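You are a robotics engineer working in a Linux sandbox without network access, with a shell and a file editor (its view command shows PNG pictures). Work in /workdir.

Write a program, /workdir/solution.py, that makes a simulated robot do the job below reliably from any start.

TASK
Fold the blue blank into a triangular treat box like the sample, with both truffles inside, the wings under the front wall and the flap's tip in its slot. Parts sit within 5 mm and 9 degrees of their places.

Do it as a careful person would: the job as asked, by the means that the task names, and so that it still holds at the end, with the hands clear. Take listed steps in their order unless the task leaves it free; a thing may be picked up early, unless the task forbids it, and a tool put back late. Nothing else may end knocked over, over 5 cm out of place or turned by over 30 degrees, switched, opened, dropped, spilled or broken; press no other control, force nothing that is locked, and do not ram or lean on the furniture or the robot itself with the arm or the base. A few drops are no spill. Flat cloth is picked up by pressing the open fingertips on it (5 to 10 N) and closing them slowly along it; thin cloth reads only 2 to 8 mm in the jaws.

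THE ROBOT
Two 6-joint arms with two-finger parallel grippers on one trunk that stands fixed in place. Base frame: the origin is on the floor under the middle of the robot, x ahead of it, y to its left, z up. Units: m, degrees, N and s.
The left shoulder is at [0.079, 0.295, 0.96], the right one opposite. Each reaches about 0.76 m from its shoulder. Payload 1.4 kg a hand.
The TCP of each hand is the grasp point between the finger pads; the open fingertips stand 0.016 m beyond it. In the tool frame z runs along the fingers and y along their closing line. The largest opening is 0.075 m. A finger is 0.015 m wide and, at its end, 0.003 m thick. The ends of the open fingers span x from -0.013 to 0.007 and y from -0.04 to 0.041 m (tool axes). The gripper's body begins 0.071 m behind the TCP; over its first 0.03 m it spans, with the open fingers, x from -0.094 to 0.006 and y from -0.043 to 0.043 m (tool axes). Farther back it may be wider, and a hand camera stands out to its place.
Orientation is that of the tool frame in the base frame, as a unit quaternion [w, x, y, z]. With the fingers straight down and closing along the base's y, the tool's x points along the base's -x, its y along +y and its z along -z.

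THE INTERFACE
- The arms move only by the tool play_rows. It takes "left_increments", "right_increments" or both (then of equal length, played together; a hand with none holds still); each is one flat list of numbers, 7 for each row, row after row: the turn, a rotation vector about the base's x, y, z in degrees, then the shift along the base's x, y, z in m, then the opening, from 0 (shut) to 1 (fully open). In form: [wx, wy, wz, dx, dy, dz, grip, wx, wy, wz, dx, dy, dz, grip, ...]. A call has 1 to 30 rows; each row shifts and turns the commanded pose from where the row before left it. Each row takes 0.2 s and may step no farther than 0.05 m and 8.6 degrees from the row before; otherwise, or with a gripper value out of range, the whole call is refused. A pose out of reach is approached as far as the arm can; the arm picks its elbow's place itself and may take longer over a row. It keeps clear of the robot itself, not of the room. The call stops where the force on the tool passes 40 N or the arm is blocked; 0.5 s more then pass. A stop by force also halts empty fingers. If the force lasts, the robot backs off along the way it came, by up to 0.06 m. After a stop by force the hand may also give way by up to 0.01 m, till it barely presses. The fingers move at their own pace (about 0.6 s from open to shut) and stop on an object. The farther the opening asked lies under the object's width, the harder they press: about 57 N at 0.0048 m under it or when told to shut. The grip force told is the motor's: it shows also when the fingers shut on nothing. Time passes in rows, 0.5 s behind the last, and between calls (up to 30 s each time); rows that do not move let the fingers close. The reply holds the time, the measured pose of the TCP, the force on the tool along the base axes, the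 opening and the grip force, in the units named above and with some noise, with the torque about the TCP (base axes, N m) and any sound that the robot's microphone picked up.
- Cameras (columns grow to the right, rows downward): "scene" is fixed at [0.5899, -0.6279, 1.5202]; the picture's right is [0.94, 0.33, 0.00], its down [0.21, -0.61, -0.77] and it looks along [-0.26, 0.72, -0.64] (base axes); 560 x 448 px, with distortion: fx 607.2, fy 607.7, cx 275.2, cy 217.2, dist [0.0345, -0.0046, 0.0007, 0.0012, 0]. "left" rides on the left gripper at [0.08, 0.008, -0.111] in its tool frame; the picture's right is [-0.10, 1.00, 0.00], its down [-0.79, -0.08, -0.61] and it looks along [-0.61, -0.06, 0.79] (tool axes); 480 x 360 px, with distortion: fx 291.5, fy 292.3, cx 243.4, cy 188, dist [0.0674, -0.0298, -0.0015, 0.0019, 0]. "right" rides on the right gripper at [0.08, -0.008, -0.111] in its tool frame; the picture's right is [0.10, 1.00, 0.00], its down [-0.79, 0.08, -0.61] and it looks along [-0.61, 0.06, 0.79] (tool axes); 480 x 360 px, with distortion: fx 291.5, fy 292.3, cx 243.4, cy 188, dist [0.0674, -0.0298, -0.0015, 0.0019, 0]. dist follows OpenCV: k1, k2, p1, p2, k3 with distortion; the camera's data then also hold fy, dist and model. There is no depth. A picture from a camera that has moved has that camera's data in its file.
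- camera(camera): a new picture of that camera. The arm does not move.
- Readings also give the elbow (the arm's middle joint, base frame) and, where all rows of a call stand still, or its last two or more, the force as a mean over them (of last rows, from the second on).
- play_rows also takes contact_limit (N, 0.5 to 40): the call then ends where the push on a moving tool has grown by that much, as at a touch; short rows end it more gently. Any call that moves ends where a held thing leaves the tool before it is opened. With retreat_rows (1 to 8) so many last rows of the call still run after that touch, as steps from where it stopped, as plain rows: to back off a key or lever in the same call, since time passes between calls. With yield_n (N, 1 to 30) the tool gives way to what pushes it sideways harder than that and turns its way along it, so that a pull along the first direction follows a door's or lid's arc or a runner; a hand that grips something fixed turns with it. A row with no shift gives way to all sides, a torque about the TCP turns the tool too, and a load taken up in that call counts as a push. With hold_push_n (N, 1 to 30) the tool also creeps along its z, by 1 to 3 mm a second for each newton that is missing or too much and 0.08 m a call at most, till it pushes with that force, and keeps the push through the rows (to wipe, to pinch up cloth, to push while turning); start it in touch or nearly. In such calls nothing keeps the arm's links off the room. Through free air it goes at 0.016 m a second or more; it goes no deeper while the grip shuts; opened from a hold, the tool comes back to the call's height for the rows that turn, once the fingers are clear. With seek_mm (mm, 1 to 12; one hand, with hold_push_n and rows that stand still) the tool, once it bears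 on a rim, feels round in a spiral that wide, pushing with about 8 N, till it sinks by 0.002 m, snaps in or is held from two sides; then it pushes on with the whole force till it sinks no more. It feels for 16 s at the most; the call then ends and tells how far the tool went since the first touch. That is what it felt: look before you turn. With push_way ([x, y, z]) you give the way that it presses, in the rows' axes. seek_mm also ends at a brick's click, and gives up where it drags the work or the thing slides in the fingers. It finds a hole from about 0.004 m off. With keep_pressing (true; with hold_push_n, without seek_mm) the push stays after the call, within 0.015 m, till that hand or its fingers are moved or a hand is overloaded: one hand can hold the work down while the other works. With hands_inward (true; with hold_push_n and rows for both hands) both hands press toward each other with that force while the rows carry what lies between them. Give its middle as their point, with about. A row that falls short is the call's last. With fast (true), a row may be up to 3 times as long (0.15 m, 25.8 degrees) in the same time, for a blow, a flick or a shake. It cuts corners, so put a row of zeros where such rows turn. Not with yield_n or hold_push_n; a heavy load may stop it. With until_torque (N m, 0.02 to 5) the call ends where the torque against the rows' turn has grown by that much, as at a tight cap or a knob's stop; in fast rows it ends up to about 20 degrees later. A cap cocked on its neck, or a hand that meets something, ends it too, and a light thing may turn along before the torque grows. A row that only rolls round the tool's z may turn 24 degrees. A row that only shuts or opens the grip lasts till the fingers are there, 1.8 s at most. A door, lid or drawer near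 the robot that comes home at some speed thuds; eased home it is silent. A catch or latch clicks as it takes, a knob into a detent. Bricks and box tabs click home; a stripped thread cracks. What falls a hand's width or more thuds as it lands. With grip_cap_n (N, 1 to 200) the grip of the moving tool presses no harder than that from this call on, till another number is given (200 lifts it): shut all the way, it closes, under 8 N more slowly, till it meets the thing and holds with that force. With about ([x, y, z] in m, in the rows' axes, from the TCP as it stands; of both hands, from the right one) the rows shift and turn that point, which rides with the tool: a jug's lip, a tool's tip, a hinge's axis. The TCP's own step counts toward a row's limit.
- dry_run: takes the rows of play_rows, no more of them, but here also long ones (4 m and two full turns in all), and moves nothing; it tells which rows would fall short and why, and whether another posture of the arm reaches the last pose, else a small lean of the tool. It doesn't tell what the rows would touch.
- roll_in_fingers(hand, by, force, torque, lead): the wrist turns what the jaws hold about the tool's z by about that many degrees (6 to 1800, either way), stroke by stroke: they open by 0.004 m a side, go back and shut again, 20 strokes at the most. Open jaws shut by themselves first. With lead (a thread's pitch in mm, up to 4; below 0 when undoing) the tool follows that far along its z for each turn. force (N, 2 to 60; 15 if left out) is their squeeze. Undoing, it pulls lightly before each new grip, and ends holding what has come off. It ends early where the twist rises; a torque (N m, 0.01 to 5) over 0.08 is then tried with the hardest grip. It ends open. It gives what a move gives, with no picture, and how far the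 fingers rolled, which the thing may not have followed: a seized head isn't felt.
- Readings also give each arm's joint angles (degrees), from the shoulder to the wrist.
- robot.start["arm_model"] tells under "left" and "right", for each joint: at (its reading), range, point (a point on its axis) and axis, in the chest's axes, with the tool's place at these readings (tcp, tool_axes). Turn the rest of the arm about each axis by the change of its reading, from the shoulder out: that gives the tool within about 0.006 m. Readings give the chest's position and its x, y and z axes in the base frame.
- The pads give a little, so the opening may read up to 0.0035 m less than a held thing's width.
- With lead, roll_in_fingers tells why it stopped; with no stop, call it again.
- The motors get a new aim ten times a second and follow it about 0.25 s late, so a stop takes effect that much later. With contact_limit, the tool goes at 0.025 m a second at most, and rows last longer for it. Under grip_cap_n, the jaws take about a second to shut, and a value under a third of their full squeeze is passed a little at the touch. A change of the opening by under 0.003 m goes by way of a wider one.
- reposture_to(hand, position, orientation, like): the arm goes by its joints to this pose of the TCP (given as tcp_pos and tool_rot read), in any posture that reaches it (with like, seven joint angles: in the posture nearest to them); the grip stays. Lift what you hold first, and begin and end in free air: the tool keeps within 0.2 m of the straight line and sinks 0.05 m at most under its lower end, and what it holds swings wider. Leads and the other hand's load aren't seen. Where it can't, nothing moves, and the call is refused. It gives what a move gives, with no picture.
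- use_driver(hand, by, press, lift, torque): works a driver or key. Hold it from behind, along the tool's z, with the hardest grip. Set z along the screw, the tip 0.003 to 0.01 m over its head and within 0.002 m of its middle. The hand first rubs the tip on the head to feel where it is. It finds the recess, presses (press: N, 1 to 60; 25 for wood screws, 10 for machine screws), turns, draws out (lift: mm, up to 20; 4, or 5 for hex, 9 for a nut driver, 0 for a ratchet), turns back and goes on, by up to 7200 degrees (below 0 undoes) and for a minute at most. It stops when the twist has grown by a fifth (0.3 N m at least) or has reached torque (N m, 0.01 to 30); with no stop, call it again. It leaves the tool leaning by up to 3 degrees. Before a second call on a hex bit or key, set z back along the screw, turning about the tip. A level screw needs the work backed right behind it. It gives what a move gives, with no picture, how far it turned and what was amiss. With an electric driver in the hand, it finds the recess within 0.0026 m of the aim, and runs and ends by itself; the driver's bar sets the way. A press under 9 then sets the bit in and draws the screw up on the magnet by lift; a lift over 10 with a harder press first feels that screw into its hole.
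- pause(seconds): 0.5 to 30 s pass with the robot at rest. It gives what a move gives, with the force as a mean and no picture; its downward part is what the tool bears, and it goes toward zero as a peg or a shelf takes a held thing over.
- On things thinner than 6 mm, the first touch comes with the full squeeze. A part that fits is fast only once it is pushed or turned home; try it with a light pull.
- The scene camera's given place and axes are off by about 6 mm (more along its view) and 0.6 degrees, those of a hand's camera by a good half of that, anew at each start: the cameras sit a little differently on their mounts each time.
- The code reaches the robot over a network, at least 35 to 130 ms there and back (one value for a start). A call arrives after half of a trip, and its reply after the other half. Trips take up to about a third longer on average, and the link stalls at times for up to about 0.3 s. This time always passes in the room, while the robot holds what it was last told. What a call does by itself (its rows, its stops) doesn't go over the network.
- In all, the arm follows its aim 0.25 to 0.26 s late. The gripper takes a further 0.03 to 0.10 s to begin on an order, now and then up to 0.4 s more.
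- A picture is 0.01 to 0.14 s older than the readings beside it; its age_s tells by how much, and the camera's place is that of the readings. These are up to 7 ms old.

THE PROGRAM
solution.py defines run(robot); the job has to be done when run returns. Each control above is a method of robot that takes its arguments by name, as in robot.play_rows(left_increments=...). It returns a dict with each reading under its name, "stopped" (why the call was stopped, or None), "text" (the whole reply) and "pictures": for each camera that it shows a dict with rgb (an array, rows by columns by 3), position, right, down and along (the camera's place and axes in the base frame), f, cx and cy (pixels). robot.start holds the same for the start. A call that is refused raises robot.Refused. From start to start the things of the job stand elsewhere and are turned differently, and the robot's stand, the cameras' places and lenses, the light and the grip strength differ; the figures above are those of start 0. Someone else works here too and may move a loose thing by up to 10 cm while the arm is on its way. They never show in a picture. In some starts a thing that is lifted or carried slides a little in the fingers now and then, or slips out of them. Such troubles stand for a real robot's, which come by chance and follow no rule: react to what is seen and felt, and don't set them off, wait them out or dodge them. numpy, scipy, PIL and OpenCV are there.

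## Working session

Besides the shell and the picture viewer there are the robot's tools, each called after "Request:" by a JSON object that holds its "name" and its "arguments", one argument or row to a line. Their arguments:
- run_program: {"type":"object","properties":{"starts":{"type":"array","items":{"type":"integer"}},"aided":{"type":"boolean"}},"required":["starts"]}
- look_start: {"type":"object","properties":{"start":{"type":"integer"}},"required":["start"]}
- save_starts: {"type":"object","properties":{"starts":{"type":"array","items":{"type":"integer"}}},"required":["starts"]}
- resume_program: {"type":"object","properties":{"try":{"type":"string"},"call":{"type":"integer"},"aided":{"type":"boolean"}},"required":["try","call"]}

Start 0 reads:
time: 0.0
left_tcp_pos: [0.3333, 0.2112, 0.9935]
left_tool_rot: [0.002, 0.004, 1.0, -0.009]
left_ft_force: [-0.4, -0.5, 0.1]
left_torque: [0.0, -0.03, 0.01]
left_width: 0.075
left_gripper_force: 0.0
left_joint angles: [15.2, 12.3, 0.0, 87.9, 79.4, 89.1, 14.7]
left_elbow: [0.1331, 0.2802, 1.2181]
right_tcp_pos: [0.2879, -0.4235, 0.9787]
right_tool_rot: [-0.006, 0.005, 1.0, 0.0]
right_ft_force: [-0.4, 0.9, -1.0]
right_torque: [-0.03, -0.03, -0.02]
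right_width: 0.075
right_gripper_force: 0.1
right_joint angles: [-24.3, 6.4, 0.0, 98.3, 76.0, 90.3, -23.7]
right_elbow: [0.105, -0.3199, 1.2221]
chest position: [0.0, 0.0001, 0.96]
chest axes: [[1.0, -0.0002, 0.0], [0.0002, 1.0, 0.0], [0.0, 0.0, 1.0]]
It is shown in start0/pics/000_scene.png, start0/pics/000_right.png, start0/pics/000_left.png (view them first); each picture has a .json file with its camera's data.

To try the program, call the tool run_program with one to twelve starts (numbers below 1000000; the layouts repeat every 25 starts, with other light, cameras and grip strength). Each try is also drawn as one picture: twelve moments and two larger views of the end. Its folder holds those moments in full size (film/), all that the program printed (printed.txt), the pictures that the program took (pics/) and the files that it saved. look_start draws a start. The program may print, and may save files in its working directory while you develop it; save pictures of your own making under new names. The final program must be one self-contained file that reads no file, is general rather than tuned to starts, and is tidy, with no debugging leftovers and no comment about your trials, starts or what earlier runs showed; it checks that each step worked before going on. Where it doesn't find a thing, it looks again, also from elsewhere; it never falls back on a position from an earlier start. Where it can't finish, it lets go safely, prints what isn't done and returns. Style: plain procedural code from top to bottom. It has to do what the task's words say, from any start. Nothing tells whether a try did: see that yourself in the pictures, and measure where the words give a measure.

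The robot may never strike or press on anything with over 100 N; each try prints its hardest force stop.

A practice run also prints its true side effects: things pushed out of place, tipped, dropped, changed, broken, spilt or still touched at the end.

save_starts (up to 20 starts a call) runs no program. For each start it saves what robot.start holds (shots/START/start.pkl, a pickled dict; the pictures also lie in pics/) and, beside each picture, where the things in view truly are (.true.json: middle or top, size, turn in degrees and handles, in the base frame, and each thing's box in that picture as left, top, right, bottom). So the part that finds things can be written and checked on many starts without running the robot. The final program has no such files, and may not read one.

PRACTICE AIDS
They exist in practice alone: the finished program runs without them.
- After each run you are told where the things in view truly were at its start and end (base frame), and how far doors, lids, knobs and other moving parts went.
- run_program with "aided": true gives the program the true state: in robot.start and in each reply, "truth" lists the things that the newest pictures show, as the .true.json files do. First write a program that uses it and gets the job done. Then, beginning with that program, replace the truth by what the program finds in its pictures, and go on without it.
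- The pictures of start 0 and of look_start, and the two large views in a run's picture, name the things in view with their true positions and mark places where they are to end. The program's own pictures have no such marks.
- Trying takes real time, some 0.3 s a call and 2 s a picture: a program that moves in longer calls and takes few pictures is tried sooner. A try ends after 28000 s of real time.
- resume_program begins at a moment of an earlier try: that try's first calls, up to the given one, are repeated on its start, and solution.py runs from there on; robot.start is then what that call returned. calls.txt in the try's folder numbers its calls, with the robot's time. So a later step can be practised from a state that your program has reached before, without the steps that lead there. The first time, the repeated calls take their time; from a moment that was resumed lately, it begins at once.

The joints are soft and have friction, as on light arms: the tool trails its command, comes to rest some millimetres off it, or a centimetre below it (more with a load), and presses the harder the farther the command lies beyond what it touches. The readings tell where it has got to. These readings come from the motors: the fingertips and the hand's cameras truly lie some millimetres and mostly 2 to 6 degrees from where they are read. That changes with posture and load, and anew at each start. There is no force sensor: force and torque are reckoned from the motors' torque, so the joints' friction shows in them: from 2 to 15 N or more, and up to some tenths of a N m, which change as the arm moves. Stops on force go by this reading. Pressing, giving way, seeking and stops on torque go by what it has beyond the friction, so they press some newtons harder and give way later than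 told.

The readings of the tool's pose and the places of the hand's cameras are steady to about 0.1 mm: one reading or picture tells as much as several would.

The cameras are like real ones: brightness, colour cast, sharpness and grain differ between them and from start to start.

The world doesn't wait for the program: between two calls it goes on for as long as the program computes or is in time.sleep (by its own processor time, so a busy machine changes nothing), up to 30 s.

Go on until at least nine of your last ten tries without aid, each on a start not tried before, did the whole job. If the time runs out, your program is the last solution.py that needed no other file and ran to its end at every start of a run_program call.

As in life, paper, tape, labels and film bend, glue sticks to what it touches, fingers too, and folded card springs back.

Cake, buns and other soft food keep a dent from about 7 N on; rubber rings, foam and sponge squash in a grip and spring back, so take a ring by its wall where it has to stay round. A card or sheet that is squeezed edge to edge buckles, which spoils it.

```bash
cd /workdir; ls -laR . | head -60; for f in start0/pics/*.json; do echo $f; cat $f; echo; done; nproc; free -g; python3 -V; pip list 2>/dev/null | head -60
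```

```text
.:
total 16
drwxr-xr-x  4 agent agent 4096 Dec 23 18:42 .
drwxr-xr-x 22 root  root  4096 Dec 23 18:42 ..
drwxr-xr-x  2 agent agent 4096 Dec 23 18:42 pics
drwxr-xr-x  3 agent agent 4096 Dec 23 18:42 start0

./pics:
total 8
drwxr-xr-x 2 agent agent 4096 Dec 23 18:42 .
drwxr-xr-x 4 agent agent 4096 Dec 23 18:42 ..

./start0:
total 12
drwxr-xr-x 3 agent agent 4096 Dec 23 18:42 .
drwxr-xr-x 4 agent agent 4096 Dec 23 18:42 ..
drwxr-xr-x 2 agent agent 4096 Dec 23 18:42 pics

./start0/pics:
total 940
drwxr-xr-x 2 agent agent   4096 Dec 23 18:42 .
drwxr-xr-x 3 agent agent   4096 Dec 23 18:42 ..
-rw-r--r-- 1 agent agent    278 Jan  1  1970 000_left.json
-rw-r--r-- 1 agent agent 317270 Jan  1  1970 000_left.png
-rw-r--r-- 1 agent agent    276 Jan  1  1970 000_right.json
-rw-r--r-- 1 agent agent 215870 Jan  1  1970 000_right.png
-rw-r--r-- 1 agent agent    275 Jan  1  1970 000_scene.json
-rw-r--r-- 1 agent agent 401512 Jan  1  1970 000_scene.png
start0/pics/000_left.json
{"position": [0.2518, 0.2217, 1.1037], "right": [0.1088, 0.9939, -0.0186], "down": [0.785, -0.0745, 0.6151], "along": [0.6099, -0.0816, -0.7883], "f": 291.5, "cx": 243.4, "cy": 188.0, "fy": 292.3, "dist": [0.0674, -0.0298, -0.0015, 0.0019, 0], "model": "radial", "age_s": 0.042}
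start0/pics/000_right.json
{"position": [0.2093, -0.4303, 1.0914], "right": [-0.0848, 0.9965, 0.0002], "down": [0.7967, 0.0676, 0.6006], "along": [0.5984, 0.051, -0.7996], "f": 291.5, "cx": 243.4, "cy": 188.0, "fy": 292.3, "dist": [0.0674, -0.0298, -0.0015, 0.0019, 0], "model": "radial", "age_s": 0.03}
start0/pics/000_scene.json
{"position": [0.5899, -0.6279, 1.5202], "right": [0.9428, 0.3333, 0.0], "down": [0.2143, -0.6062, -0.7659], "along": [-0.2553, 0.7221, -0.643], "f": 607.2, "cx": 275.2, "cy": 217.2, "fy": 607.7, "dist": [0.0345, -0.0046, 0.0007, 0.0012, 0], "model": "radial", "age_s": 0.031}
2
               total        used        free      shared  buff/cache   available
Mem:               3           0           3           0           0           3
Swap:              0           0           0
Python 3.13.15
```

View /workdir/start0/pics/000_scene.png

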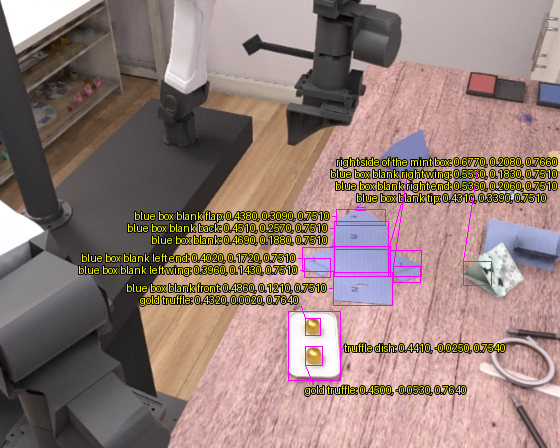

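View /workdir/start0/pics/000_right.png

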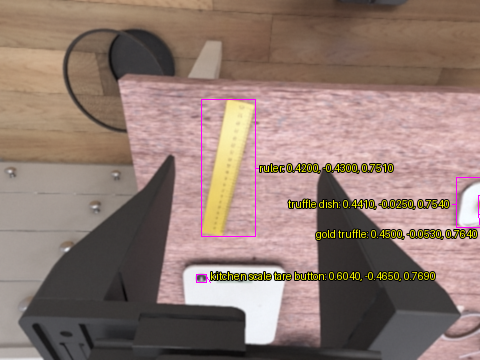

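View /workdir/start0/pics/000_left.png

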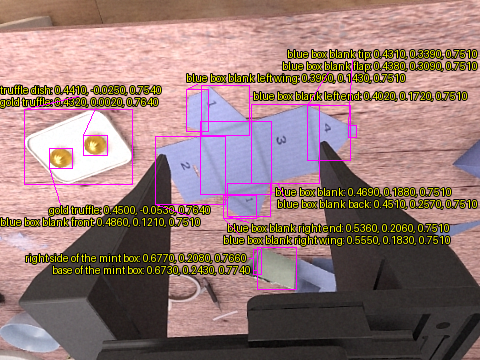

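Request:
{"name": "save_starts", "arguments": {
  "starts": [0,1,2,3,4,5,6,7,8,9,10,11,12,13,14,15,16,17,18,19]
}}

```text
shots/0: start.pkl, pics/000_scene.true.json, pics/000_right.true.json, pics/000_left.true.json
shots/1: start.pkl, pics/000_scene.true.json, pics/000_right.true.json, pics/000_left.true.json
shots/2: start.pkl, pics/000_scene.true.json, pics/000_right.true.json, pics/000_left.true.json
shots/3: start.pkl, pics/000_scene.true.json, pics/000_right.true.json, pics/000_left.true.json
shots/4: start.pkl, pics/000_scene.true.json, pics/000_right.true.json, pics/000_left.true.json
shots/5: start.pkl, pics/000_scene.true.json, pics/000_right.true.json, pics/000_left.true.json
shots/6: start.pkl, pics/000_scene.true.json, pics/000_right.true.json, pics/000_left.true.json
shots/7: start.pkl, pics/000_scene.true.json, pics/000_right.true.json, pics/000_left.true.json
shots/8: start.pkl, pics/000_scene.true.json, pics/000_right.true.json, pics/000_left.true.json
shots/9: start.pkl, pics/000_scene.true.json, pics/000_right.true.json, pics/000_left.true.json
shots/10: start.pkl, pics/000_scene.true.json, pics/000_right.true.json, pics/000_left.true.json
shots/11: start.pkl, pics/000_scene.true.json, pics/000_right.true.json, pics/000_left.true.json
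shots/12: start.pkl, pics/000_scene.true.json, pics/000_right.true.json, pics/000_left.true.json
shots/13: start.pkl, pics/000_scene.true.json, pics/000_right.true.json, pics/000_left.true.json
shots/14: start.pkl, pics/000_scene.true.json, pics/000_right.true.json, pics/000_left.true.json
shots/15: start.pkl, pics/000_scene.true.json, pics/000_right.true.json, pics/000_left.true.json
shots/16: start.pkl, pics/000_scene.true.json, pics/000_right.true.json, pics/000_left.true.json
shots/17: start.pkl, pics/000_scene.true.json, pics/000_right.true.json, pics/000_left.true.json
shots/18: start.pkl, pics/000_scene.true.json, pics/000_right.true.json, pics/000_left.true.json
shots/19: start.pkl, pics/000_scene.true.json, pics/000_right.true.json, pics/000_left.true.json
```

```bash
cd /workdir; ls -R shots | head -40; cat shots/0/pics/*.true.json | head -300; python3 -c "
import numpy, scipy, cv2, PIL; print(numpy.__version__, scipy.__version__, cv2.__version__, PIL.__version__)
import importlib
for m in ['mujoco','matplotlib','skimage','torch','sklearn']:
    try: importlib.import_module(m); print(m,'ok')
    except Exception as e: print(m,'no')
"
```

```text
shots:
0
1
10
11
12
13
14
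15
16
17
18
19
2
3
4
5
6
7
8
9

shots/0:
pics
start.pkl

shots/0/pics:
000_left.json
000_left.png
000_left.true.json
000_right.json
000_right.png
000_right.true.json
000_scene.json
000_scene.png
000_scene.true.json

shots/1:
pics
start.pkl
{"time_s": 0.0, "things": [{"name": "blue box blank", "centre": [0.469, 0.188, 0.751], "size": [0.1, 0.07, 0.002], "yaw": 14.0, "tilt": 0, "foot_top_z": [0.75, 0.751], "box": [200, 121, 271, 194]}, {"name": "gold truffle", "centre": [0.432, 0.002, 0.764], "size": [0.025, 0.025, 0.02], "yaw": -72.0, "tilt": 0, "foot_top_z": [0.754, 0.773], "box": [83, 135, 107, 155]}, {"name": "gold truffle", "centre": [0.45, -0.053, 0.764], "size": [0.025, 0.025, 0.02], "yaw": -72.0, "tilt": 0, "foot_top_z": [0.754, 0.773], "box": [49, 148, 72, 168]}, {"name": "blue box blank left end", "centre": [0.402, 0.172, 0.751], "moves": "turns", "axis": [-0.25, 0.97, 0.0], "pivot": [0.42, 0.176, 0.751], "now": 0.0, "shut_open": [90.0, 0.0], "box": [201, 85, 249, 135]}, {"name": "blue box blank left wing", "centre": [0.396, 0.143, 0.751], "handles": [[0.397, 0.138, 0.751]], "moves": "turns", "axis": [-0.96, 0.27, 0.0], "pivot": [0.396, 0.153, 0.751], "now": 0.0, "shut_open": [90.0, 0.0], "box": [186, 89, 208, 131]}, {"name": "ruler", "centre": [0.42, -0.43, 0.751], "size": [0.21, 0.034, 0.003], "yaw": -10.0, "tilt": 0, "foot_top_z": [0.75, 0.753]}, {"name": "blue box blank back", "centre": [0.451, 0.257, 0.751], "moves": "turns", "axis": [0.97, 0.25, 0.0], "pivot": [0.46, 0.222, 0.751], "now": 0.0, "shut_open": [120.0, 0.0], "box": [251, 104, 319, 183]}, {"name": "blue box blank flap", "centre": [0.438, 0.309, 0.751], "moves": "turns", "axis": [0.97, 0.25, 0.0], "pivot": [0.443, 0.292, 0.751], "now": 0.0, "shut_open": [120.0, 0.0], "box": [307, 105, 350, 160]},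 {"name": "blue box blank tip", "centre": [0.431, 0.339, 0.751], "moves": "turns", "axis": [0.97, 0.25, 0.0], "pivot": [0.432, 0.335, 0.751], "now": 0.0, "shut_open": [90.0, 0.0], "box": [348, 125, 356, 137]}, {"name": "blue box blank front", "centre": [0.486, 0.121, 0.751], "handles": [[0.476, 0.092, 0.751]], "moves": "turns", "axis": [-0.97, -0.25, 0.0], "pivot": [0.478, 0.154, 0.751], "now": 0.0, "shut_open": [120.0, 0.0], "box": [155, 136, 225, 204]}, {"name": "blue box blank right end", "centre": [0.536, 0.206, 0.751], "moves": "turns", "axis": [0.25, -0.97, 0.0], "pivot": [0.517, 0.201, 0.751], "now": 0.0, "shut_open": [90.0, 0.0], "box": [227, 183, 270, 216]}, {"name": "blue box blank right wing", "centre": [0.555, 0.183, 0.751], "handles": [[0.556, 0.179, 0.751]], "moves": "turns", "axis": [-0.72, -0.7, 0.0], "pivot": [0.55, 0.192, 0.751], "now": 0.0, "shut_open": [90.0, 0.0], "box": [223, 195, 256, 218]}, {"name": "truffle dish", "centre": [0.441, -0.025, 0.754], "size": [0.13, 0.08, 0.008], "yaw": -72.0, "tilt": 0, "foot_top_z": [0.75, 0.758], "box": [24, 109, 132, 184]}, {"name": "kitchen scale tare button", "centre": [0.604, -0.465, 0.769], "handles": [[0.604, -0.465, 0.771]], "moves": "slides", "axis": [0.0, 0.0, -1.0], "now": -0.0, "shut_open": [0.0, 0.002]}, {"name": "base of the mint box", "centre": [0.673, 0.243, 0.774], "moves": "turns", "axis": [-0.52, -0.85, 0.0], "pivot": [0.666, 0.247, 0.75], "now": -0.0, "shut_open": [0.0, 19.0], "box": [257, 247, 296, 289]}, {"name": "right side of the mint box", "centre": [0.677, 0.208, 0.766], "moves": "turns", "axis": [-0.28, 0.17, -0.94], "pivot": [0.654, 0.212, 0.774], "now": 0.0, "shut_open": [0.0, 19.0], "box": [253, 249, 261, 274]}]}{"time_s": 0.0, "things": [{"name": "blue box blank", "centre": [0.469, 0.188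, 0.751], "size": [0.1, 0.07, 0.002], "yaw": 14.0, "tilt": 0, "foot_top_z": [0.75, 0.751]}, {"name": "gold truffle", "centre": [0.432, 0.002, 0.764], "size": [0.025, 0.025, 0.02], "yaw": -72.0, "tilt": 0, "foot_top_z": [0.754, 0.773]}, {"name": "gold truffle", "centre": [0.45, -0.053, 0.764], "size": [0.025, 0.025, 0.02], "yaw": -72.0, "tilt": 0, "foot_top_z": [0.754, 0.773], "box": [478, 195, 498, 214]}, {"name": "blue box blank left end", "centre": [0.402, 0.172, 0.751], "moves": "turns", "axis": [-0.25, 0.97, 0.0], "pivot": [0.42, 0.176, 0.751], "now": 0.0, "shut_open": [90.0, 0.0]}, {"name": "blue box blank left wing", "centre": [0.396, 0.143, 0.751], "handles": [[0.397, 0.138, 0.751]], "moves": "turns", "axis": [-0.96, 0.27, 0.0], "pivot": [0.396, 0.153, 0.751], "now": 0.0, "shut_open": [90.0, 0.0]}, {"name": "ruler", "centre": [0.42, -0.43, 0.751], "size": [0.21, 0.034, 0.003], "yaw": -10.0, "tilt": 0, "foot_top_z": [0.75, 0.753], "box": [201, 99, 255, 236]}, {"name": "blue box blank back", "centre": [0.451, 0.257, 0.751], "moves": "turns", "axis": [0.97, 0.25, 0.0], "pivot": [0.46, 0.222, 0.751], "now": 0.0, "shut_open": [120.0, 0.0]}, {"name": "blue box blank flap", "centre": [0.438, 0.309, 0.751], "moves": "turns", "axis": [0.97, 0.25, 0.0], "pivot": [0.443, 0.292, 0.751], "now": 0.0, "shut_open": [120.0, 0.0]}, {"name": "blue box blank tip", "centre": [0.431, 0.339, 0.751], "moves": "turns", "axis": [0.97, 0.25, 0.0], "pivot": [0.432, 0.335, 0.751], "now": 0.0, "shut_open": [90.0, 0.0]}, {"name": "blue box blank front", "centre": [0.486, 0.121, 0.751], "handles": [[0.476, 0.092, 0.751]], "moves": "turns", "axis": [-0.97, -0.25, 0.0], "pivot": [0.478, 0.154, 0.751], "now": 0.0, "shut_open": [120.0, 0.0]}, {"name": "blue box blank right end", "centre": [0.536, 0.206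, 0.751], "moves": "turns", "axis": [0.25, -0.97, 0.0], "pivot": [0.517, 0.201, 0.751], "now": 0.0, "shut_open": [90.0, 0.0]}, {"name": "blue box blank right wing", "centre": [0.555, 0.183, 0.751], "handles": [[0.556, 0.179, 0.751]], "moves": "turns", "axis": [-0.72, -0.7, 0.0], "pivot": [0.55, 0.192, 0.751], "now": 0.0, "shut_open": [90.0, 0.0]}, {"name": "truffle dish", "centre": [0.441, -0.025, 0.754], "size": [0.13, 0.08, 0.008], "yaw": -72.0, "tilt": 0, "foot_top_z": [0.75, 0.758], "box": [456, 177, 498, 227]}, {"name": "kitchen scale tare button", "centre": [0.604, -0.465, 0.769], "handles": [[0.604, -0.465, 0.771]], "moves": "slides", "axis": [0.0, 0.0, -1.0], "now": -0.0, "shut_open": [0.0, 0.002], "box": [196, 274, 206, 282]}, {"name": "base of the mint box", "centre": [0.673, 0.243, 0.774], "moves": "turns", "axis": [-0.52, -0.85, 0.0], "pivot": [0.666, 0.247, 0.75], "now": -0.0, "shut_open": [0.0, 19.0]}, {"name": "right side of the mint box", "centre": [0.677, 0.208, 0.766], "moves": "turns", "axis": [-0.28, 0.17, -0.94], "pivot": [0.654, 0.212, 0.774], "now": 0.0, "shut_open": [0.0, 19.0]}]}{"time_s": 0.0, "things": [{"name": "blue box blank", "centre": [0.469, 0.188, 0.751], "size": [0.1, 0.07, 0.002], "yaw": 14.0, "tilt": 0, "foot_top_z": [0.75, 0.751], "box": [334, 246, 390, 276]}, {"name": "gold truffle", "centre": [0.432, 0.002, 0.764], "size": [0.025, 0.025, 0.02], "yaw": -72.0, "tilt": 0, "foot_top_z": [0.754, 0.773], "box": [305, 318, 320, 335]}, {"name": "gold truffle", "centre": [0.45, -0.053, 0.764], "size": [0.025, 0.025, 0.02], "yaw": -72.0, "tilt": 0, "foot_top_z": [0.754, 0.773], "box": [305, 346, 322, 365]}, {"name": "blue box blank left end", "centre": [0.402, 0.172, 0.751], "moves": "turns", "axis": [-0.25, 0.97, 0.0], "pivot": [0.42, 0.176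, 0.751], "now": 0.0, "shut_open": [90.0, 0.0], "box": [302, 247, 334, 271]}, {"name": "blue box blank left wing", "centre": [0.396, 0.143, 0.751], "handles": [[0.397, 0.138, 0.751]], "moves": "turns", "axis": [-0.96, 0.27, 0.0], "pivot": [0.396, 0.153, 0.751], "now": 0.0, "shut_open": [90.0, 0.0], "box": [304, 258, 330, 277]}, {"name": "ruler", "centre": [0.42, -0.43, 0.751], "size": [0.21, 0.034, 0.003], "yaw": -10.0, "tilt": 0, "foot_top_z": [0.75, 0.753]}, {"name": "blue box blank back", "centre": [0.451, 0.257, 0.751], "moves": "turns", "axis": [0.97, 0.25, 0.0], "pivot": [0.46, 0.222, 0.751], "now": 0.0, "shut_open": [120.0, 0.0], "box": [334, 221, 388, 249]}, {"name": "blue box blank flap", "centre": [0.438, 0.309, 0.751], "moves": "turns", "axis": [0.97, 0.25, 0.0], "pivot": [0.443, 0.292, 0.751], "now": 0.0, "shut_open": [120.0, 0.0], "box": [336, 209, 385, 225]}, {"name": "blue box blank tip", "centre": [0.431, 0.339, 0.751], "moves": "turns", "axis": [0.97, 0.25, 0.0], "pivot": [0.432, 0.335, 0.751], "now": 0.0, "shut_open": [90.0, 0.0], "box": [356, 207, 365, 210]}, {"name": "blue box blank front", "centre": [0.486, 0.121, 0.751], "handles": [[0.476, 0.092, 0.751]], "moves": "turns", "axis": [-0.97, -0.25, 0.0], "pivot": [0.478, 0.154, 0.751], "now": 0.0, "shut_open": [120.0, 0.0], "box": [333, 272, 392, 305]}, {"name": "blue box blank right end", "centre": [0.536, 0.206, 0.751], "moves": "turns", "axis": [0.25, -0.97, 0.0], "pivot": [0.517, 0.201, 0.751], "now": 0.0, "shut_open": [90.0, 0.0], "box": [388, 250, 421, 276]}, {"name": "blue box blank right wing", "centre": [0.555, 0.183, 0.751], "handles": [[0.556, 0.179, 0.751]], "moves": "turns", "axis": [-0.72, -0.7, 0.0], "pivot": [0.55, 0.192, 0.751], "now": 0.0, "shut_open": [90.0, 0.0], "box": [393, 266,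 420, 282]}, {"name": "truffle dish", "centre": [0.441, -0.025, 0.754], "size": [0.13, 0.08, 0.008], "yaw": -72.0, "tilt": 0, "foot_top_z": [0.75, 0.758], "box": [288, 311, 340, 380]}, {"name": "kitchen scale tare button", "centre": [0.604, -0.465, 0.769], "handles": [[0.604, -0.465, 0.771]], "moves": "slides", "axis": [0.0, 0.0, -1.0], "now": -0.0, "shut_open": [0.0, 0.002]}, {"name": "base of the mint box", "centre": [0.673, 0.243, 0.774], "moves": "turns", "axis": [-0.52, -0.85, 0.0], "pivot": [0.666, 0.247, 0.75], "now": -0.0, "shut_open": [0.0, 19.0]}, {"name": "right side of the mint box", "centre": [0.677, 0.208, 0.766], "moves": "turns", "axis": [-0.28, 0.17, -0.94], "pivot": [0.654, 0.212, 0.774], "now": 0.0, "shut_open": [0.0, 19.0], "box": [463, 261, 491, 285]}]}2.3.5 1.16.1 4.12.0 12.3.0
mujoco ok
matplotlib no
skimage no
torch no
sklearn no
```

```bash
cd /workdir; python3 -c "
import pickle,pprint,numpy as np
s=pickle.load(open('shots/0/start.pkl','rb'))
for k,v in s.items():
    if k=='pictures':
        for c,p in v.items(): print(c,{a:(b.shape if a=='rgb' else b) for a,b in p.items()})
    else: print(k,':',v)
import cv2
ims=[cv2.imread(f'shots/{i}/pics/000_scene.png') for i in range(20)]
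print([i.shape for i in ims])
for j in range(0,20,6):
    a=ims[j:j+6]
    while len(a)<6:a.append(a[0]*0)
    cv2.imwrite(f'm{j}.png',np.vstack([np.hstack(a[:3]),np.hstack(a[3:])]))
im=cv2.imread('shots/0/pics/000_left.png'); cv2.imwrite('a.png',cv2.resize(im,None,fx=3,fy=3,interpolation=cv2.INTER_CUBIC))
im=cv2.imread('shots/0/pics/000_scene.png')[180:400,270:560]; cv2.imwrite('b.png',cv2.resize(im,None,fx=5,fy=5,interpolation=cv2.INTER_CUBIC))
"
```

```text
stopped : None
text : time: 0.0
left_tcp_pos: [0.3333, 0.2112, 0.9935]
left_tool_rot: [0.002, 0.004, 1.0, -0.009]
left_ft_force: [-0.4, -0.5, 0.1]
left_torque: [0.0, -0.03, 0.01]
left_width: 0.075
left_gripper_force: 0.0
left_joint angles: [15.2, 12.3, 0.0, 87.9, 79.4, 89.1, 14.7]
left_elbow: [0.1331, 0.2802, 1.2181]
right_tcp_pos: [0.2879, -0.4235, 0.9787]
right_tool_rot: [-0.006, 0.005, 1.0, 0.0]
right_ft_force: [-0.4, 0.9, -1.0]
right_torque: [-0.03, -0.03, -0.02]
right_width: 0.075
right_gripper_force: 0.1
right_joint angles: [-24.3, 6.4, 0.0, 98.3, 76.0, 90.3, -23.7]
right_elbow: [0.105, -0.3199, 1.2221]
chest position: [0.0, 0.0001, 0.96]
chest axes: [[1.0, -0.0002, 0.0], [0.0002, 1.0, 0.0], [0.0, 0.0, 1.0]]
time : 0.0
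left_tcp_pos : [0.3333, 0.2112, 0.9935]
left_tool_rot : [0.002, 0.004, 1.0, -0.009]
left_ft_force : [-0.4, -0.5, 0.1]
left_torque : [0.0, -0.03, 0.01]
left_width : 0.075
left_gripper_force : 0.0
left_joint angles : [15.2, 12.3, 0.0, 87.9, 79.4, 89.1, 14.7]
left_elbow : [0.1331, 0.2802, 1.2181]
right_tcp_pos : [0.2879, -0.4235, 0.9787]
right_tool_rot : [-0.006, 0.005, 1.0, 0.0]
right_ft_force : [-0.4, 0.9, -1.0]
right_torque : [-0.03, -0.03, -0.02]
right_width : 0.075
right_gripper_force : 0.1
right_joint angles : [-24.3, 6.4, 0.0, 98.3, 76.0, 90.3, -23.7]
right_elbow : [0.105, -0.3199, 1.2221]
chest position : [0.0, 0.0001, 0.96]
chest axes : [[1.0, -0.0002, 0.0], [0.0002, 1.0, 0.0], [0.0, 0.0, 1.0]]
scene {'position': array([ 0.5899, -0.6279,  1.5202]), 'right': array([0.9428, 0.3333, 0.    ]), 'down': array([ 0.2143, -0.6062, -0.7659]), 'along': array([-0.2553,  0.7221, -0.643 ]), 'f': 607.2, 'cx': 275.2, 'cy': 217.2, 'fy': 607.7, 'dist': array([ 0.0345, -0.0046,  0.0007,  0.0012,  0.    ]), 'model': 'radial', 'age_s': 0.031, 'rgb': (448, 560, 3)}
right {'position': array([ 0.2093, -0.4303,  1.0914]), 'right': array([-8.480e-02,  9.965e-01,  2.000e-04]), 'down': array([0.7967, 0.0676, 0.6006]), 'along': array([ 0.5984,  0.051 , -0.7996]), 'f': 291.5, 'cx': 243.4, 'cy': 188.0, 'fy': 292.3, 'dist': array([ 0.0674, -0.0298, -0.0015,  0.0019,  0.    ]), 'model': 'radial', 'age_s': 0.03, 'rgb': (360, 480, 3)}
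left {'position': array([0.2518, 0.2217, 1.1037]), 'right': array([ 0.1088,  0.9939, -0.0186]), 'down': array([ 0.785 , -0.0745,  0.6151]), 'along': array([ 0.6099, -0.0816, -0.7883]), 'f': 291.5, 'cx': 243.4, 'cy': 188.0, 'fy': 292.3, 'dist': array([ 0.0674, -0.0298, -0.0015,  0.0019,  0.    ]), 'model': 'radial', 'age_s': 0.042, 'rgb': (360, 480, 3)}
arm_model : {'left': {'at': [15.23, 12.27, 0.0, 87.91, 79.4, 89.09, 14.7], 'range': [[-148.0, 173.0], [-88.0, 118.0], [0.0, 0.0], [2.0, 175.0], [-88.0, 88.0], [2.0, 178.0], [-118.0, 118.0]], 'point': [[0.06, 0.3, -0.0409], [0.0793, 0.2947, 0.0], [0.0793, 0.2947, 0.0], [0.1334, 0.28, 0.258], [0.3763, 0.2138, 0.2738], [0.415, 0.2033, 0.2001], [0.377, 0.2131, 0.1645]], 'axis': [[0.0, 0.0, -1.0], [0.2627, 0.9649, 0.0], [0.0, 0.0, 0.0], [0.2627, 0.9649, 0.0], [0.2627, 0.9649, 0.0], [0.9648, -0.2627, 0.0075], [-0.0031, 0.0173, 0.9998]], 'slides': [False, False, False, False, False, False, False], 'tcp': [0.3334, 0.2112, 0.0333], 'tool_axes': [[-1.0, 0.0093, -0.0032], [0.0094, 0.9998, -0.0173], [0.0031, -0.0173, -0.9998]]}, 'right': {'at': [-24.31, 6.43, 0.0, 98.27, 75.99, 90.28, -23.68], 'range': [[-148.0, 173.0], [-88.0, 118.0], [0.0, 0.0], [2.0, 175.0], [-88.0, 88.0], [2.0, 178.0], [-118.0, 118.0]], 'point': [[0.06, -0.3, -0.0409], [0.0782, -0.3082, 0.0], [0.0782, -0.3082, 0.0], [0.1052, -0.3204, 0.2623], [0.335, -0.4242, 0.2582], [0.3702, -0.4401, 0.1838], [0.3337, -0.4238, 0.1489]], 'axis': [[0.0, 0.0, 1.0], [0.4116, 0.9114, 0.0], [0.0, 0.0, 0.0], [0.4116, 0.9114, 0.0], [0.4116, 0.9114, 0.0], [-0.9113, 0.4116, 0.012], [-0.013, 0.0005, -0.9999]], 'slides': [False, False, False, False, False, False, False], 'tcp': [0.2881, -0.4233, 0.0185], 'tool_axes': [[-0.9999, 0.0108, 0.013], [0.0108, 0.9999, 0.0003], [-0.013, 0.0005, -0.9999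]]}}
[(448, 560, 3), (448, 560, 3), (448, 560, 3), (448, 560, 3), (448, 560, 3), (448, 560, 3), (448, 560, 3), (448, 560, 3), (448, 560, 3), (448, 560, 3), (448, 560, 3), (448, 560, 3), (448, 560, 3), (448, 560, 3), (448, 560, 3), (448, 560, 3), (448, 560, 3), (448, 560, 3), (448, 560, 3), (448, 560, 3)]
```

View /workdir/a.png

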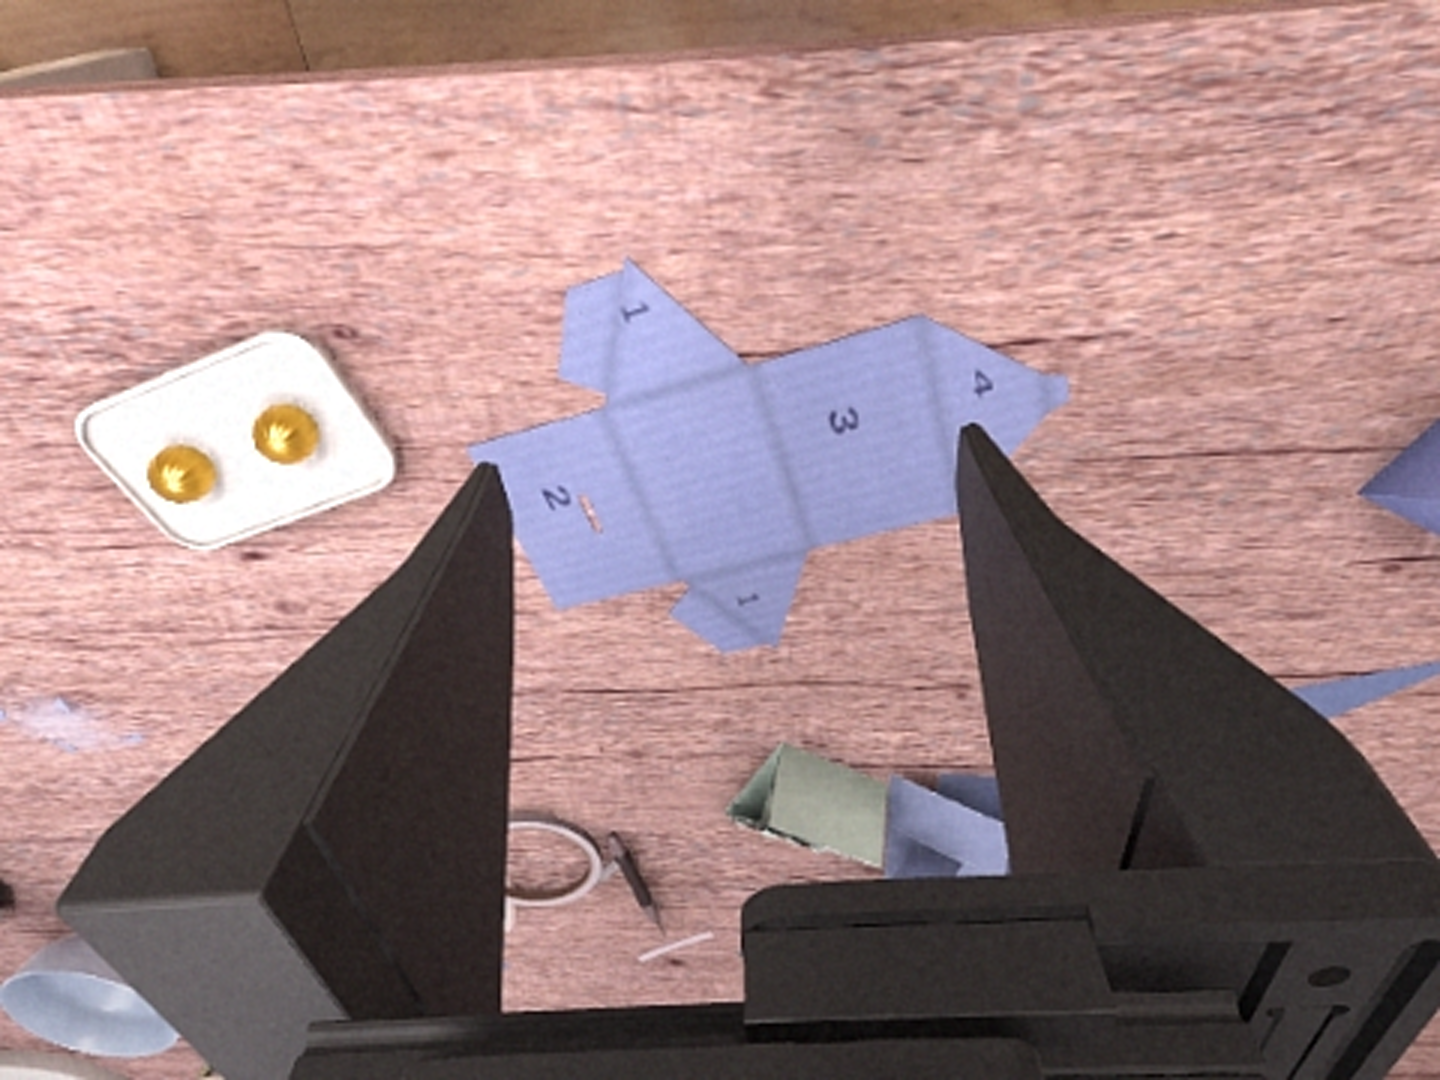

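View /workdir/b.png

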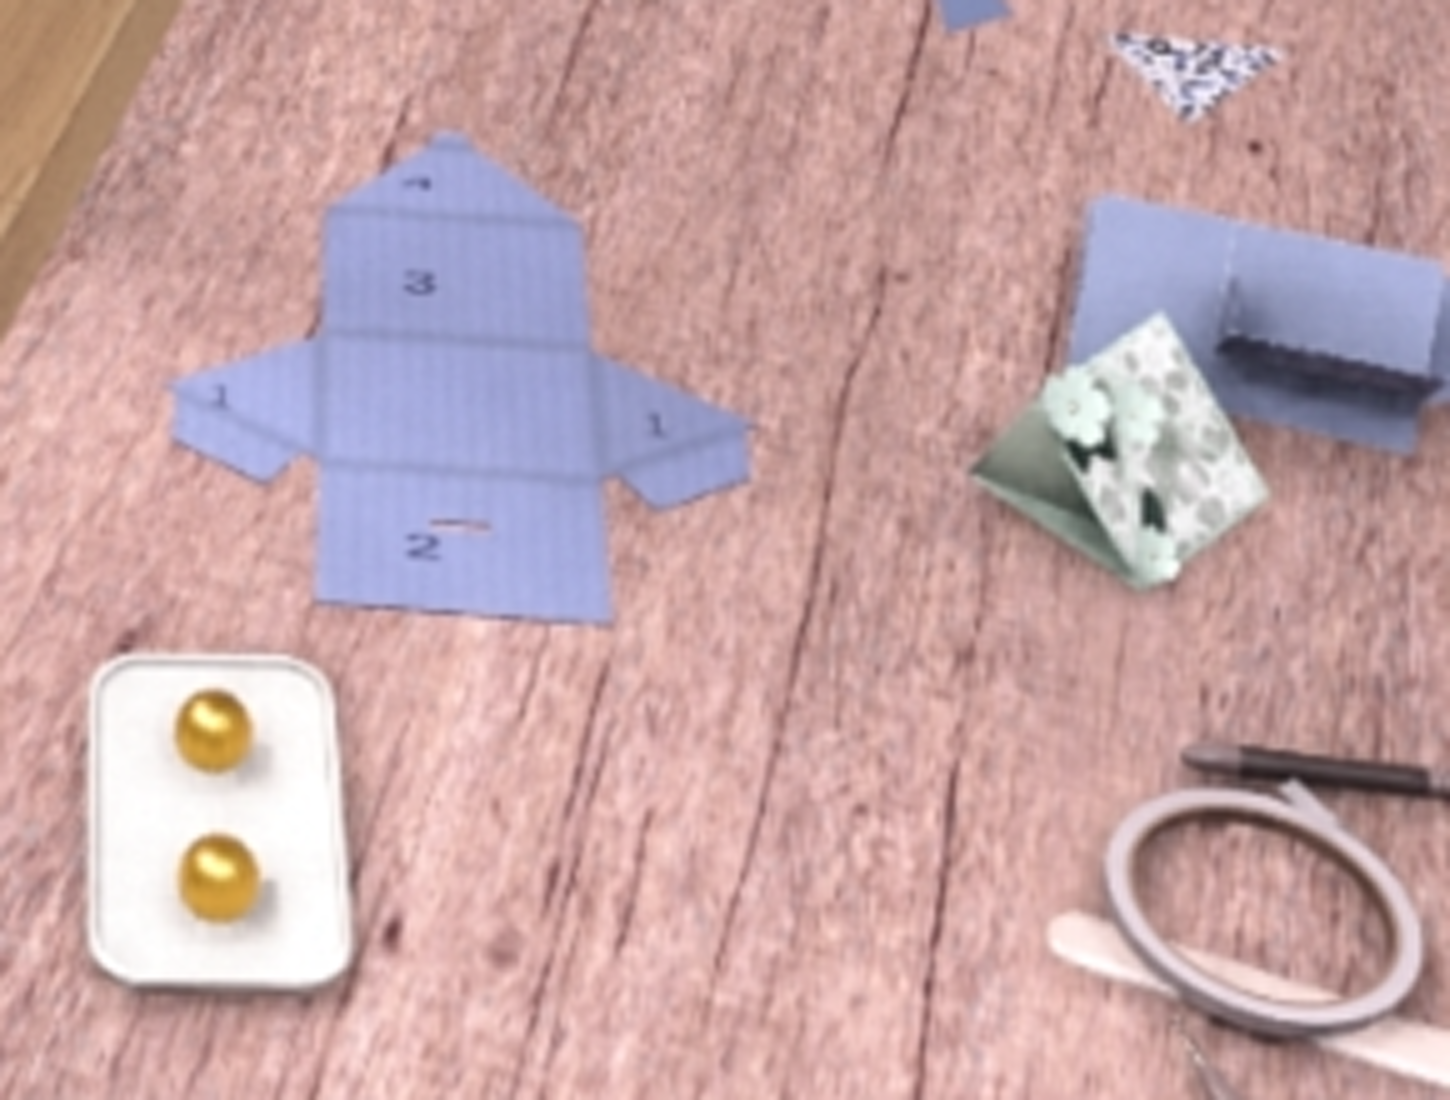

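View /workdir/m0.png

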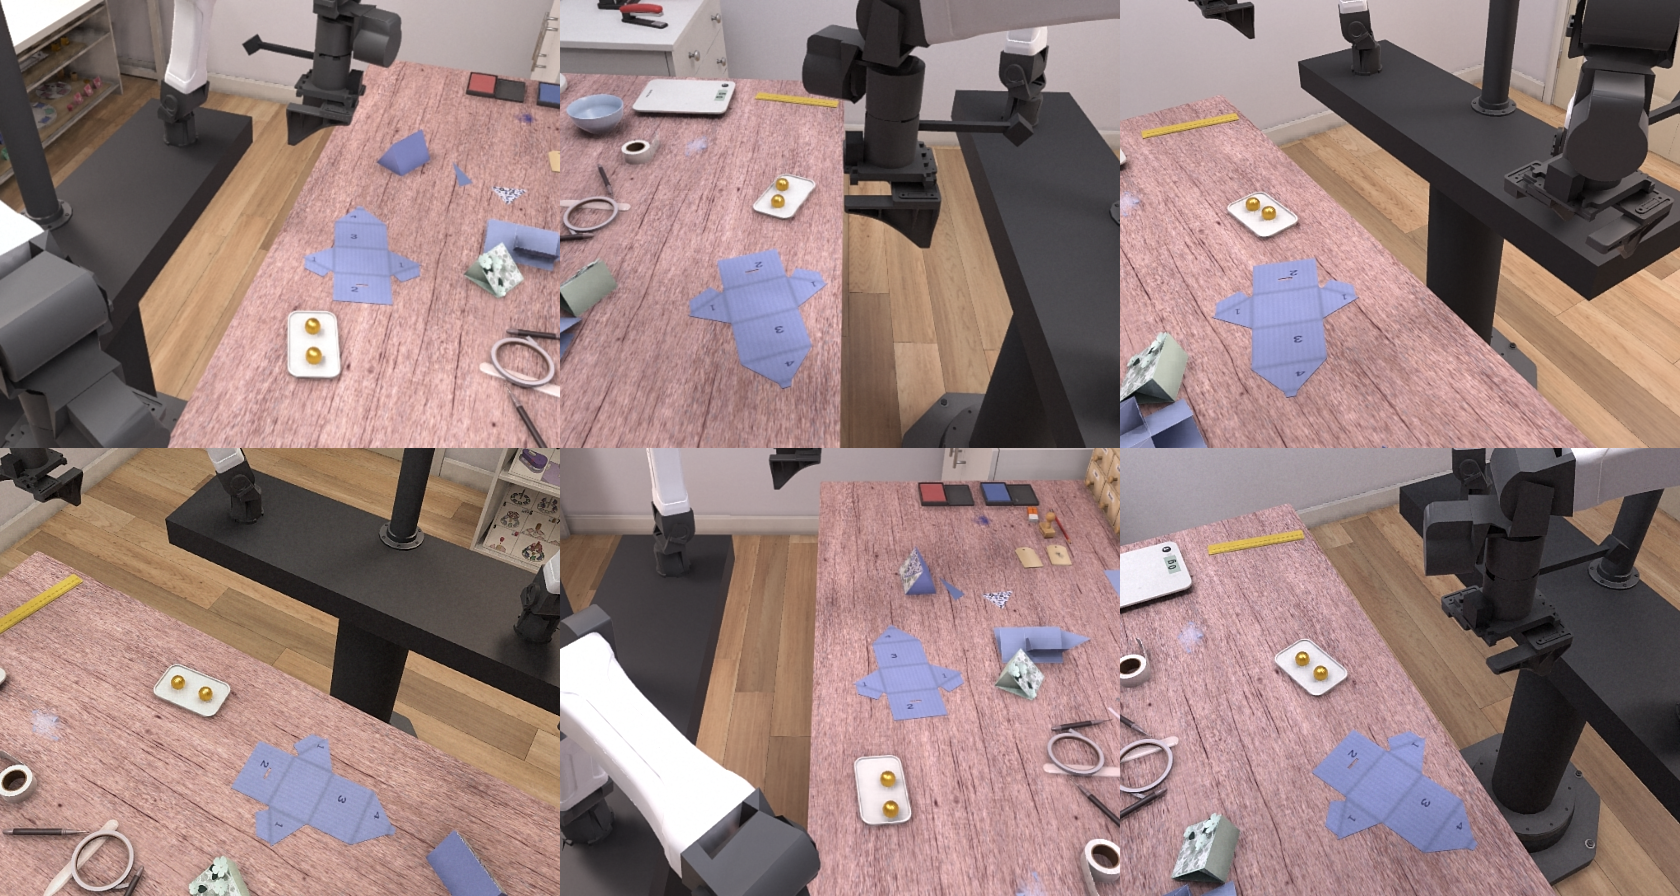

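View /workdir/m6.png

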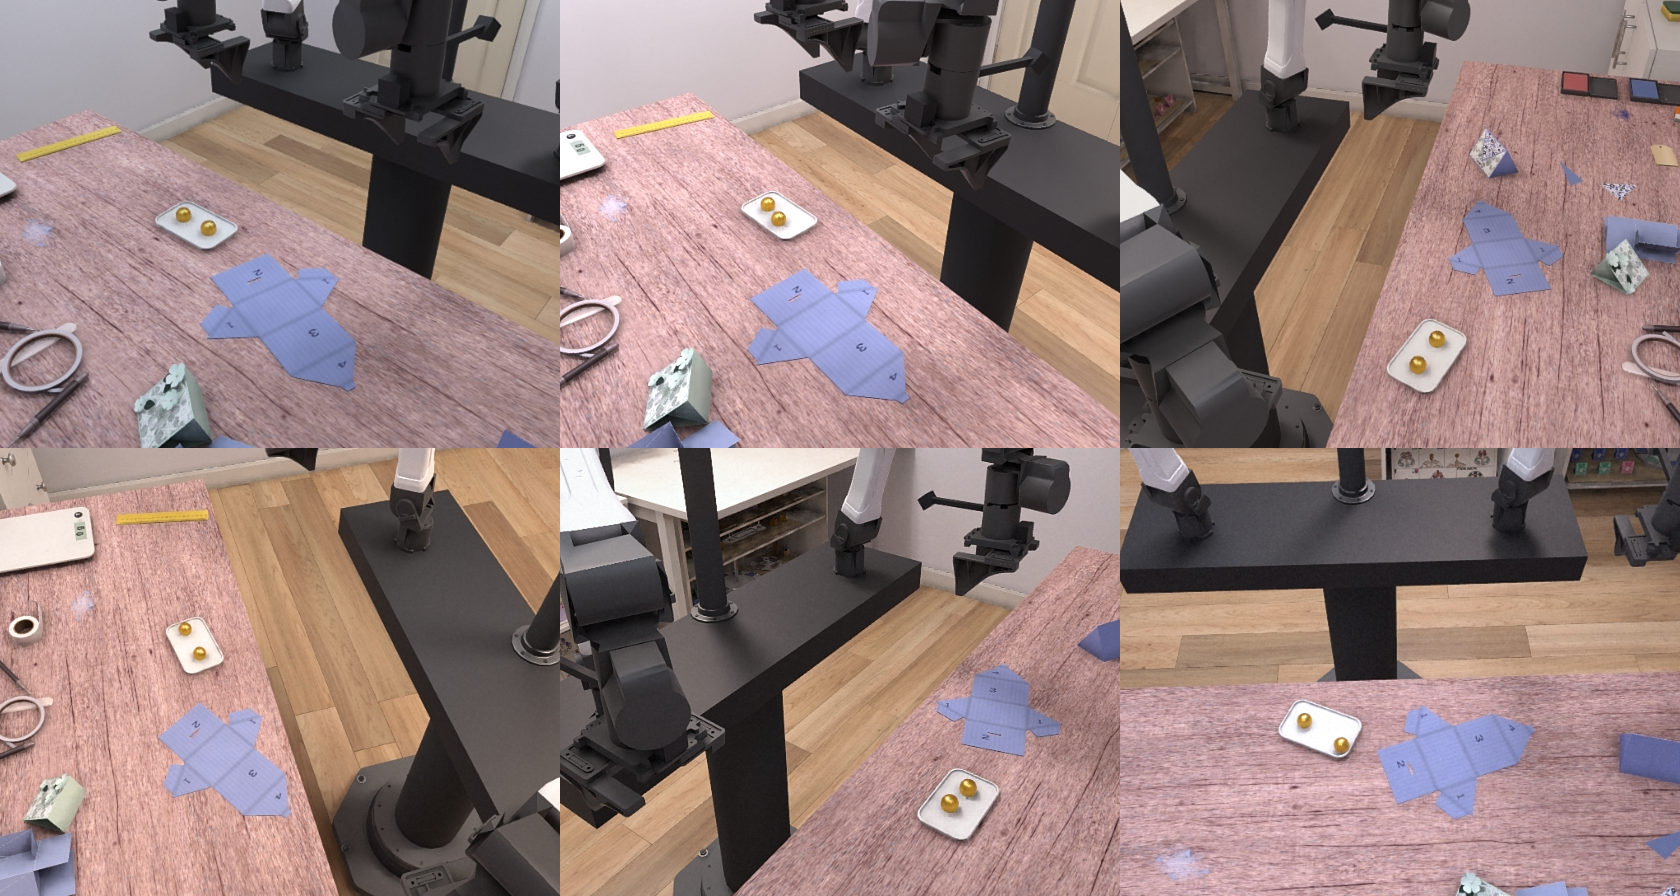

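View /workdir/m12.png

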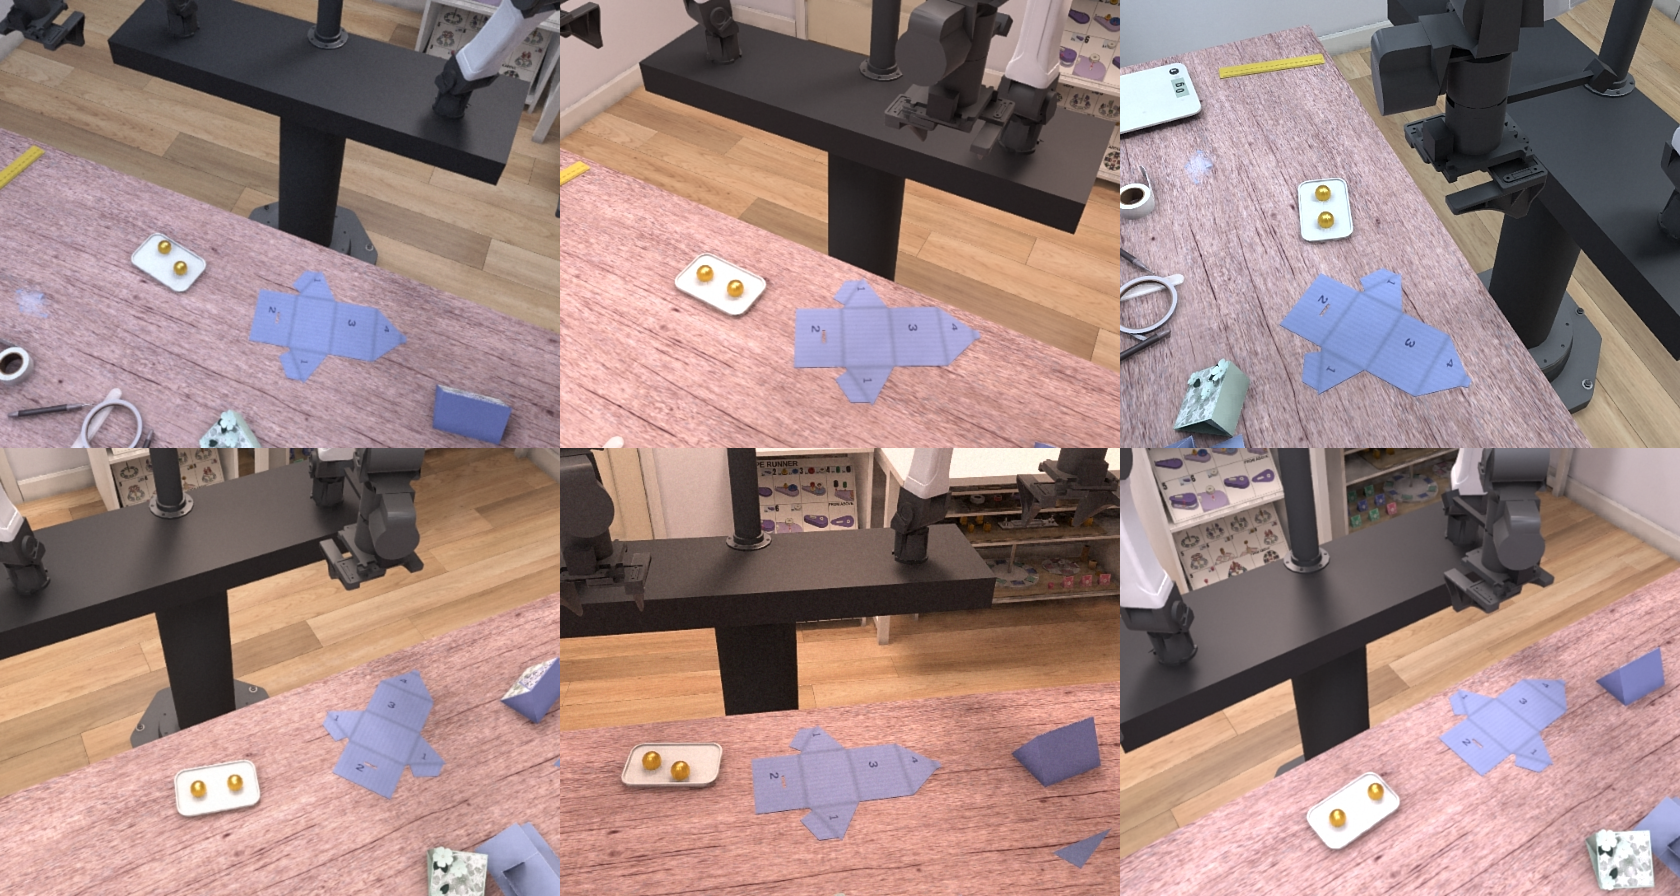

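Request:
{"name": "save_starts", "arguments": {
  "starts": [20,21,22,23,24,25,26,27,28,29,30,31,32,33,34,35,36,37,38,39]
}}

```text
shots/20: start.pkl, pics/000_scene.true.json, pics/000_right.true.json, pics/000_left.true.json
shots/21: start.pkl, pics/000_scene.true.json, pics/000_right.true.json, pics/000_left.true.json
shots/22: start.pkl, pics/000_scene.true.json, pics/000_right.true.json, pics/000_left.true.json
shots/23: start.pkl, pics/000_scene.true.json, pics/000_right.true.json, pics/000_left.true.json
shots/24: start.pkl, pics/000_scene.true.json, pics/000_right.true.json, pics/000_left.true.json
shots/25: start.pkl, pics/000_scene.true.json, pics/000_right.true.json, pics/000_left.true.json
shots/26: start.pkl, pics/000_scene.true.json, pics/000_right.true.json, pics/000_left.true.json
shots/27: start.pkl, pics/000_scene.true.json, pics/000_right.true.json, pics/000_left.true.json
shots/28: start.pkl, pics/000_scene.true.json, pics/000_right.true.json, pics/000_left.true.json
shots/29: start.pkl, pics/000_scene.true.json, pics/000_right.true.json, pics/000_left.true.json
shots/30: start.pkl, pics/000_scene.true.json, pics/000_right.true.json, pics/000_left.true.json
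shots/31: start.pkl, pics/000_scene.true.json, pics/000_right.true.json, pics/000_left.true.json
shots/32: start.pkl, pics/000_scene.true.json, pics/000_right.true.json, pics/000_left.true.json
shots/33: start.pkl, pics/000_scene.true.json, pics/000_right.true.json, pics/000_left.true.json
shots/34: start.pkl, pics/000_scene.true.json, pics/000_right.true.json, pics/000_left.true.json
shots/35: start.pkl, pics/000_scene.true.json, pics/000_right.true.json, pics/000_left.true.json
shots/36: start.pkl, pics/000_scene.true.json, pics/000_right.true.json, pics/000_left.true.json
shots/37: start.pkl, pics/000_scene.true.json, pics/000_right.true.json, pics/000_left.true.json
shots/38: start.pkl, pics/000_scene.true.json, pics/000_right.true.json, pics/000_left.true.json
shots/39: start.pkl, pics/000_scene.true.json, pics/000_right.true.json, pics/000_left.true.json
```

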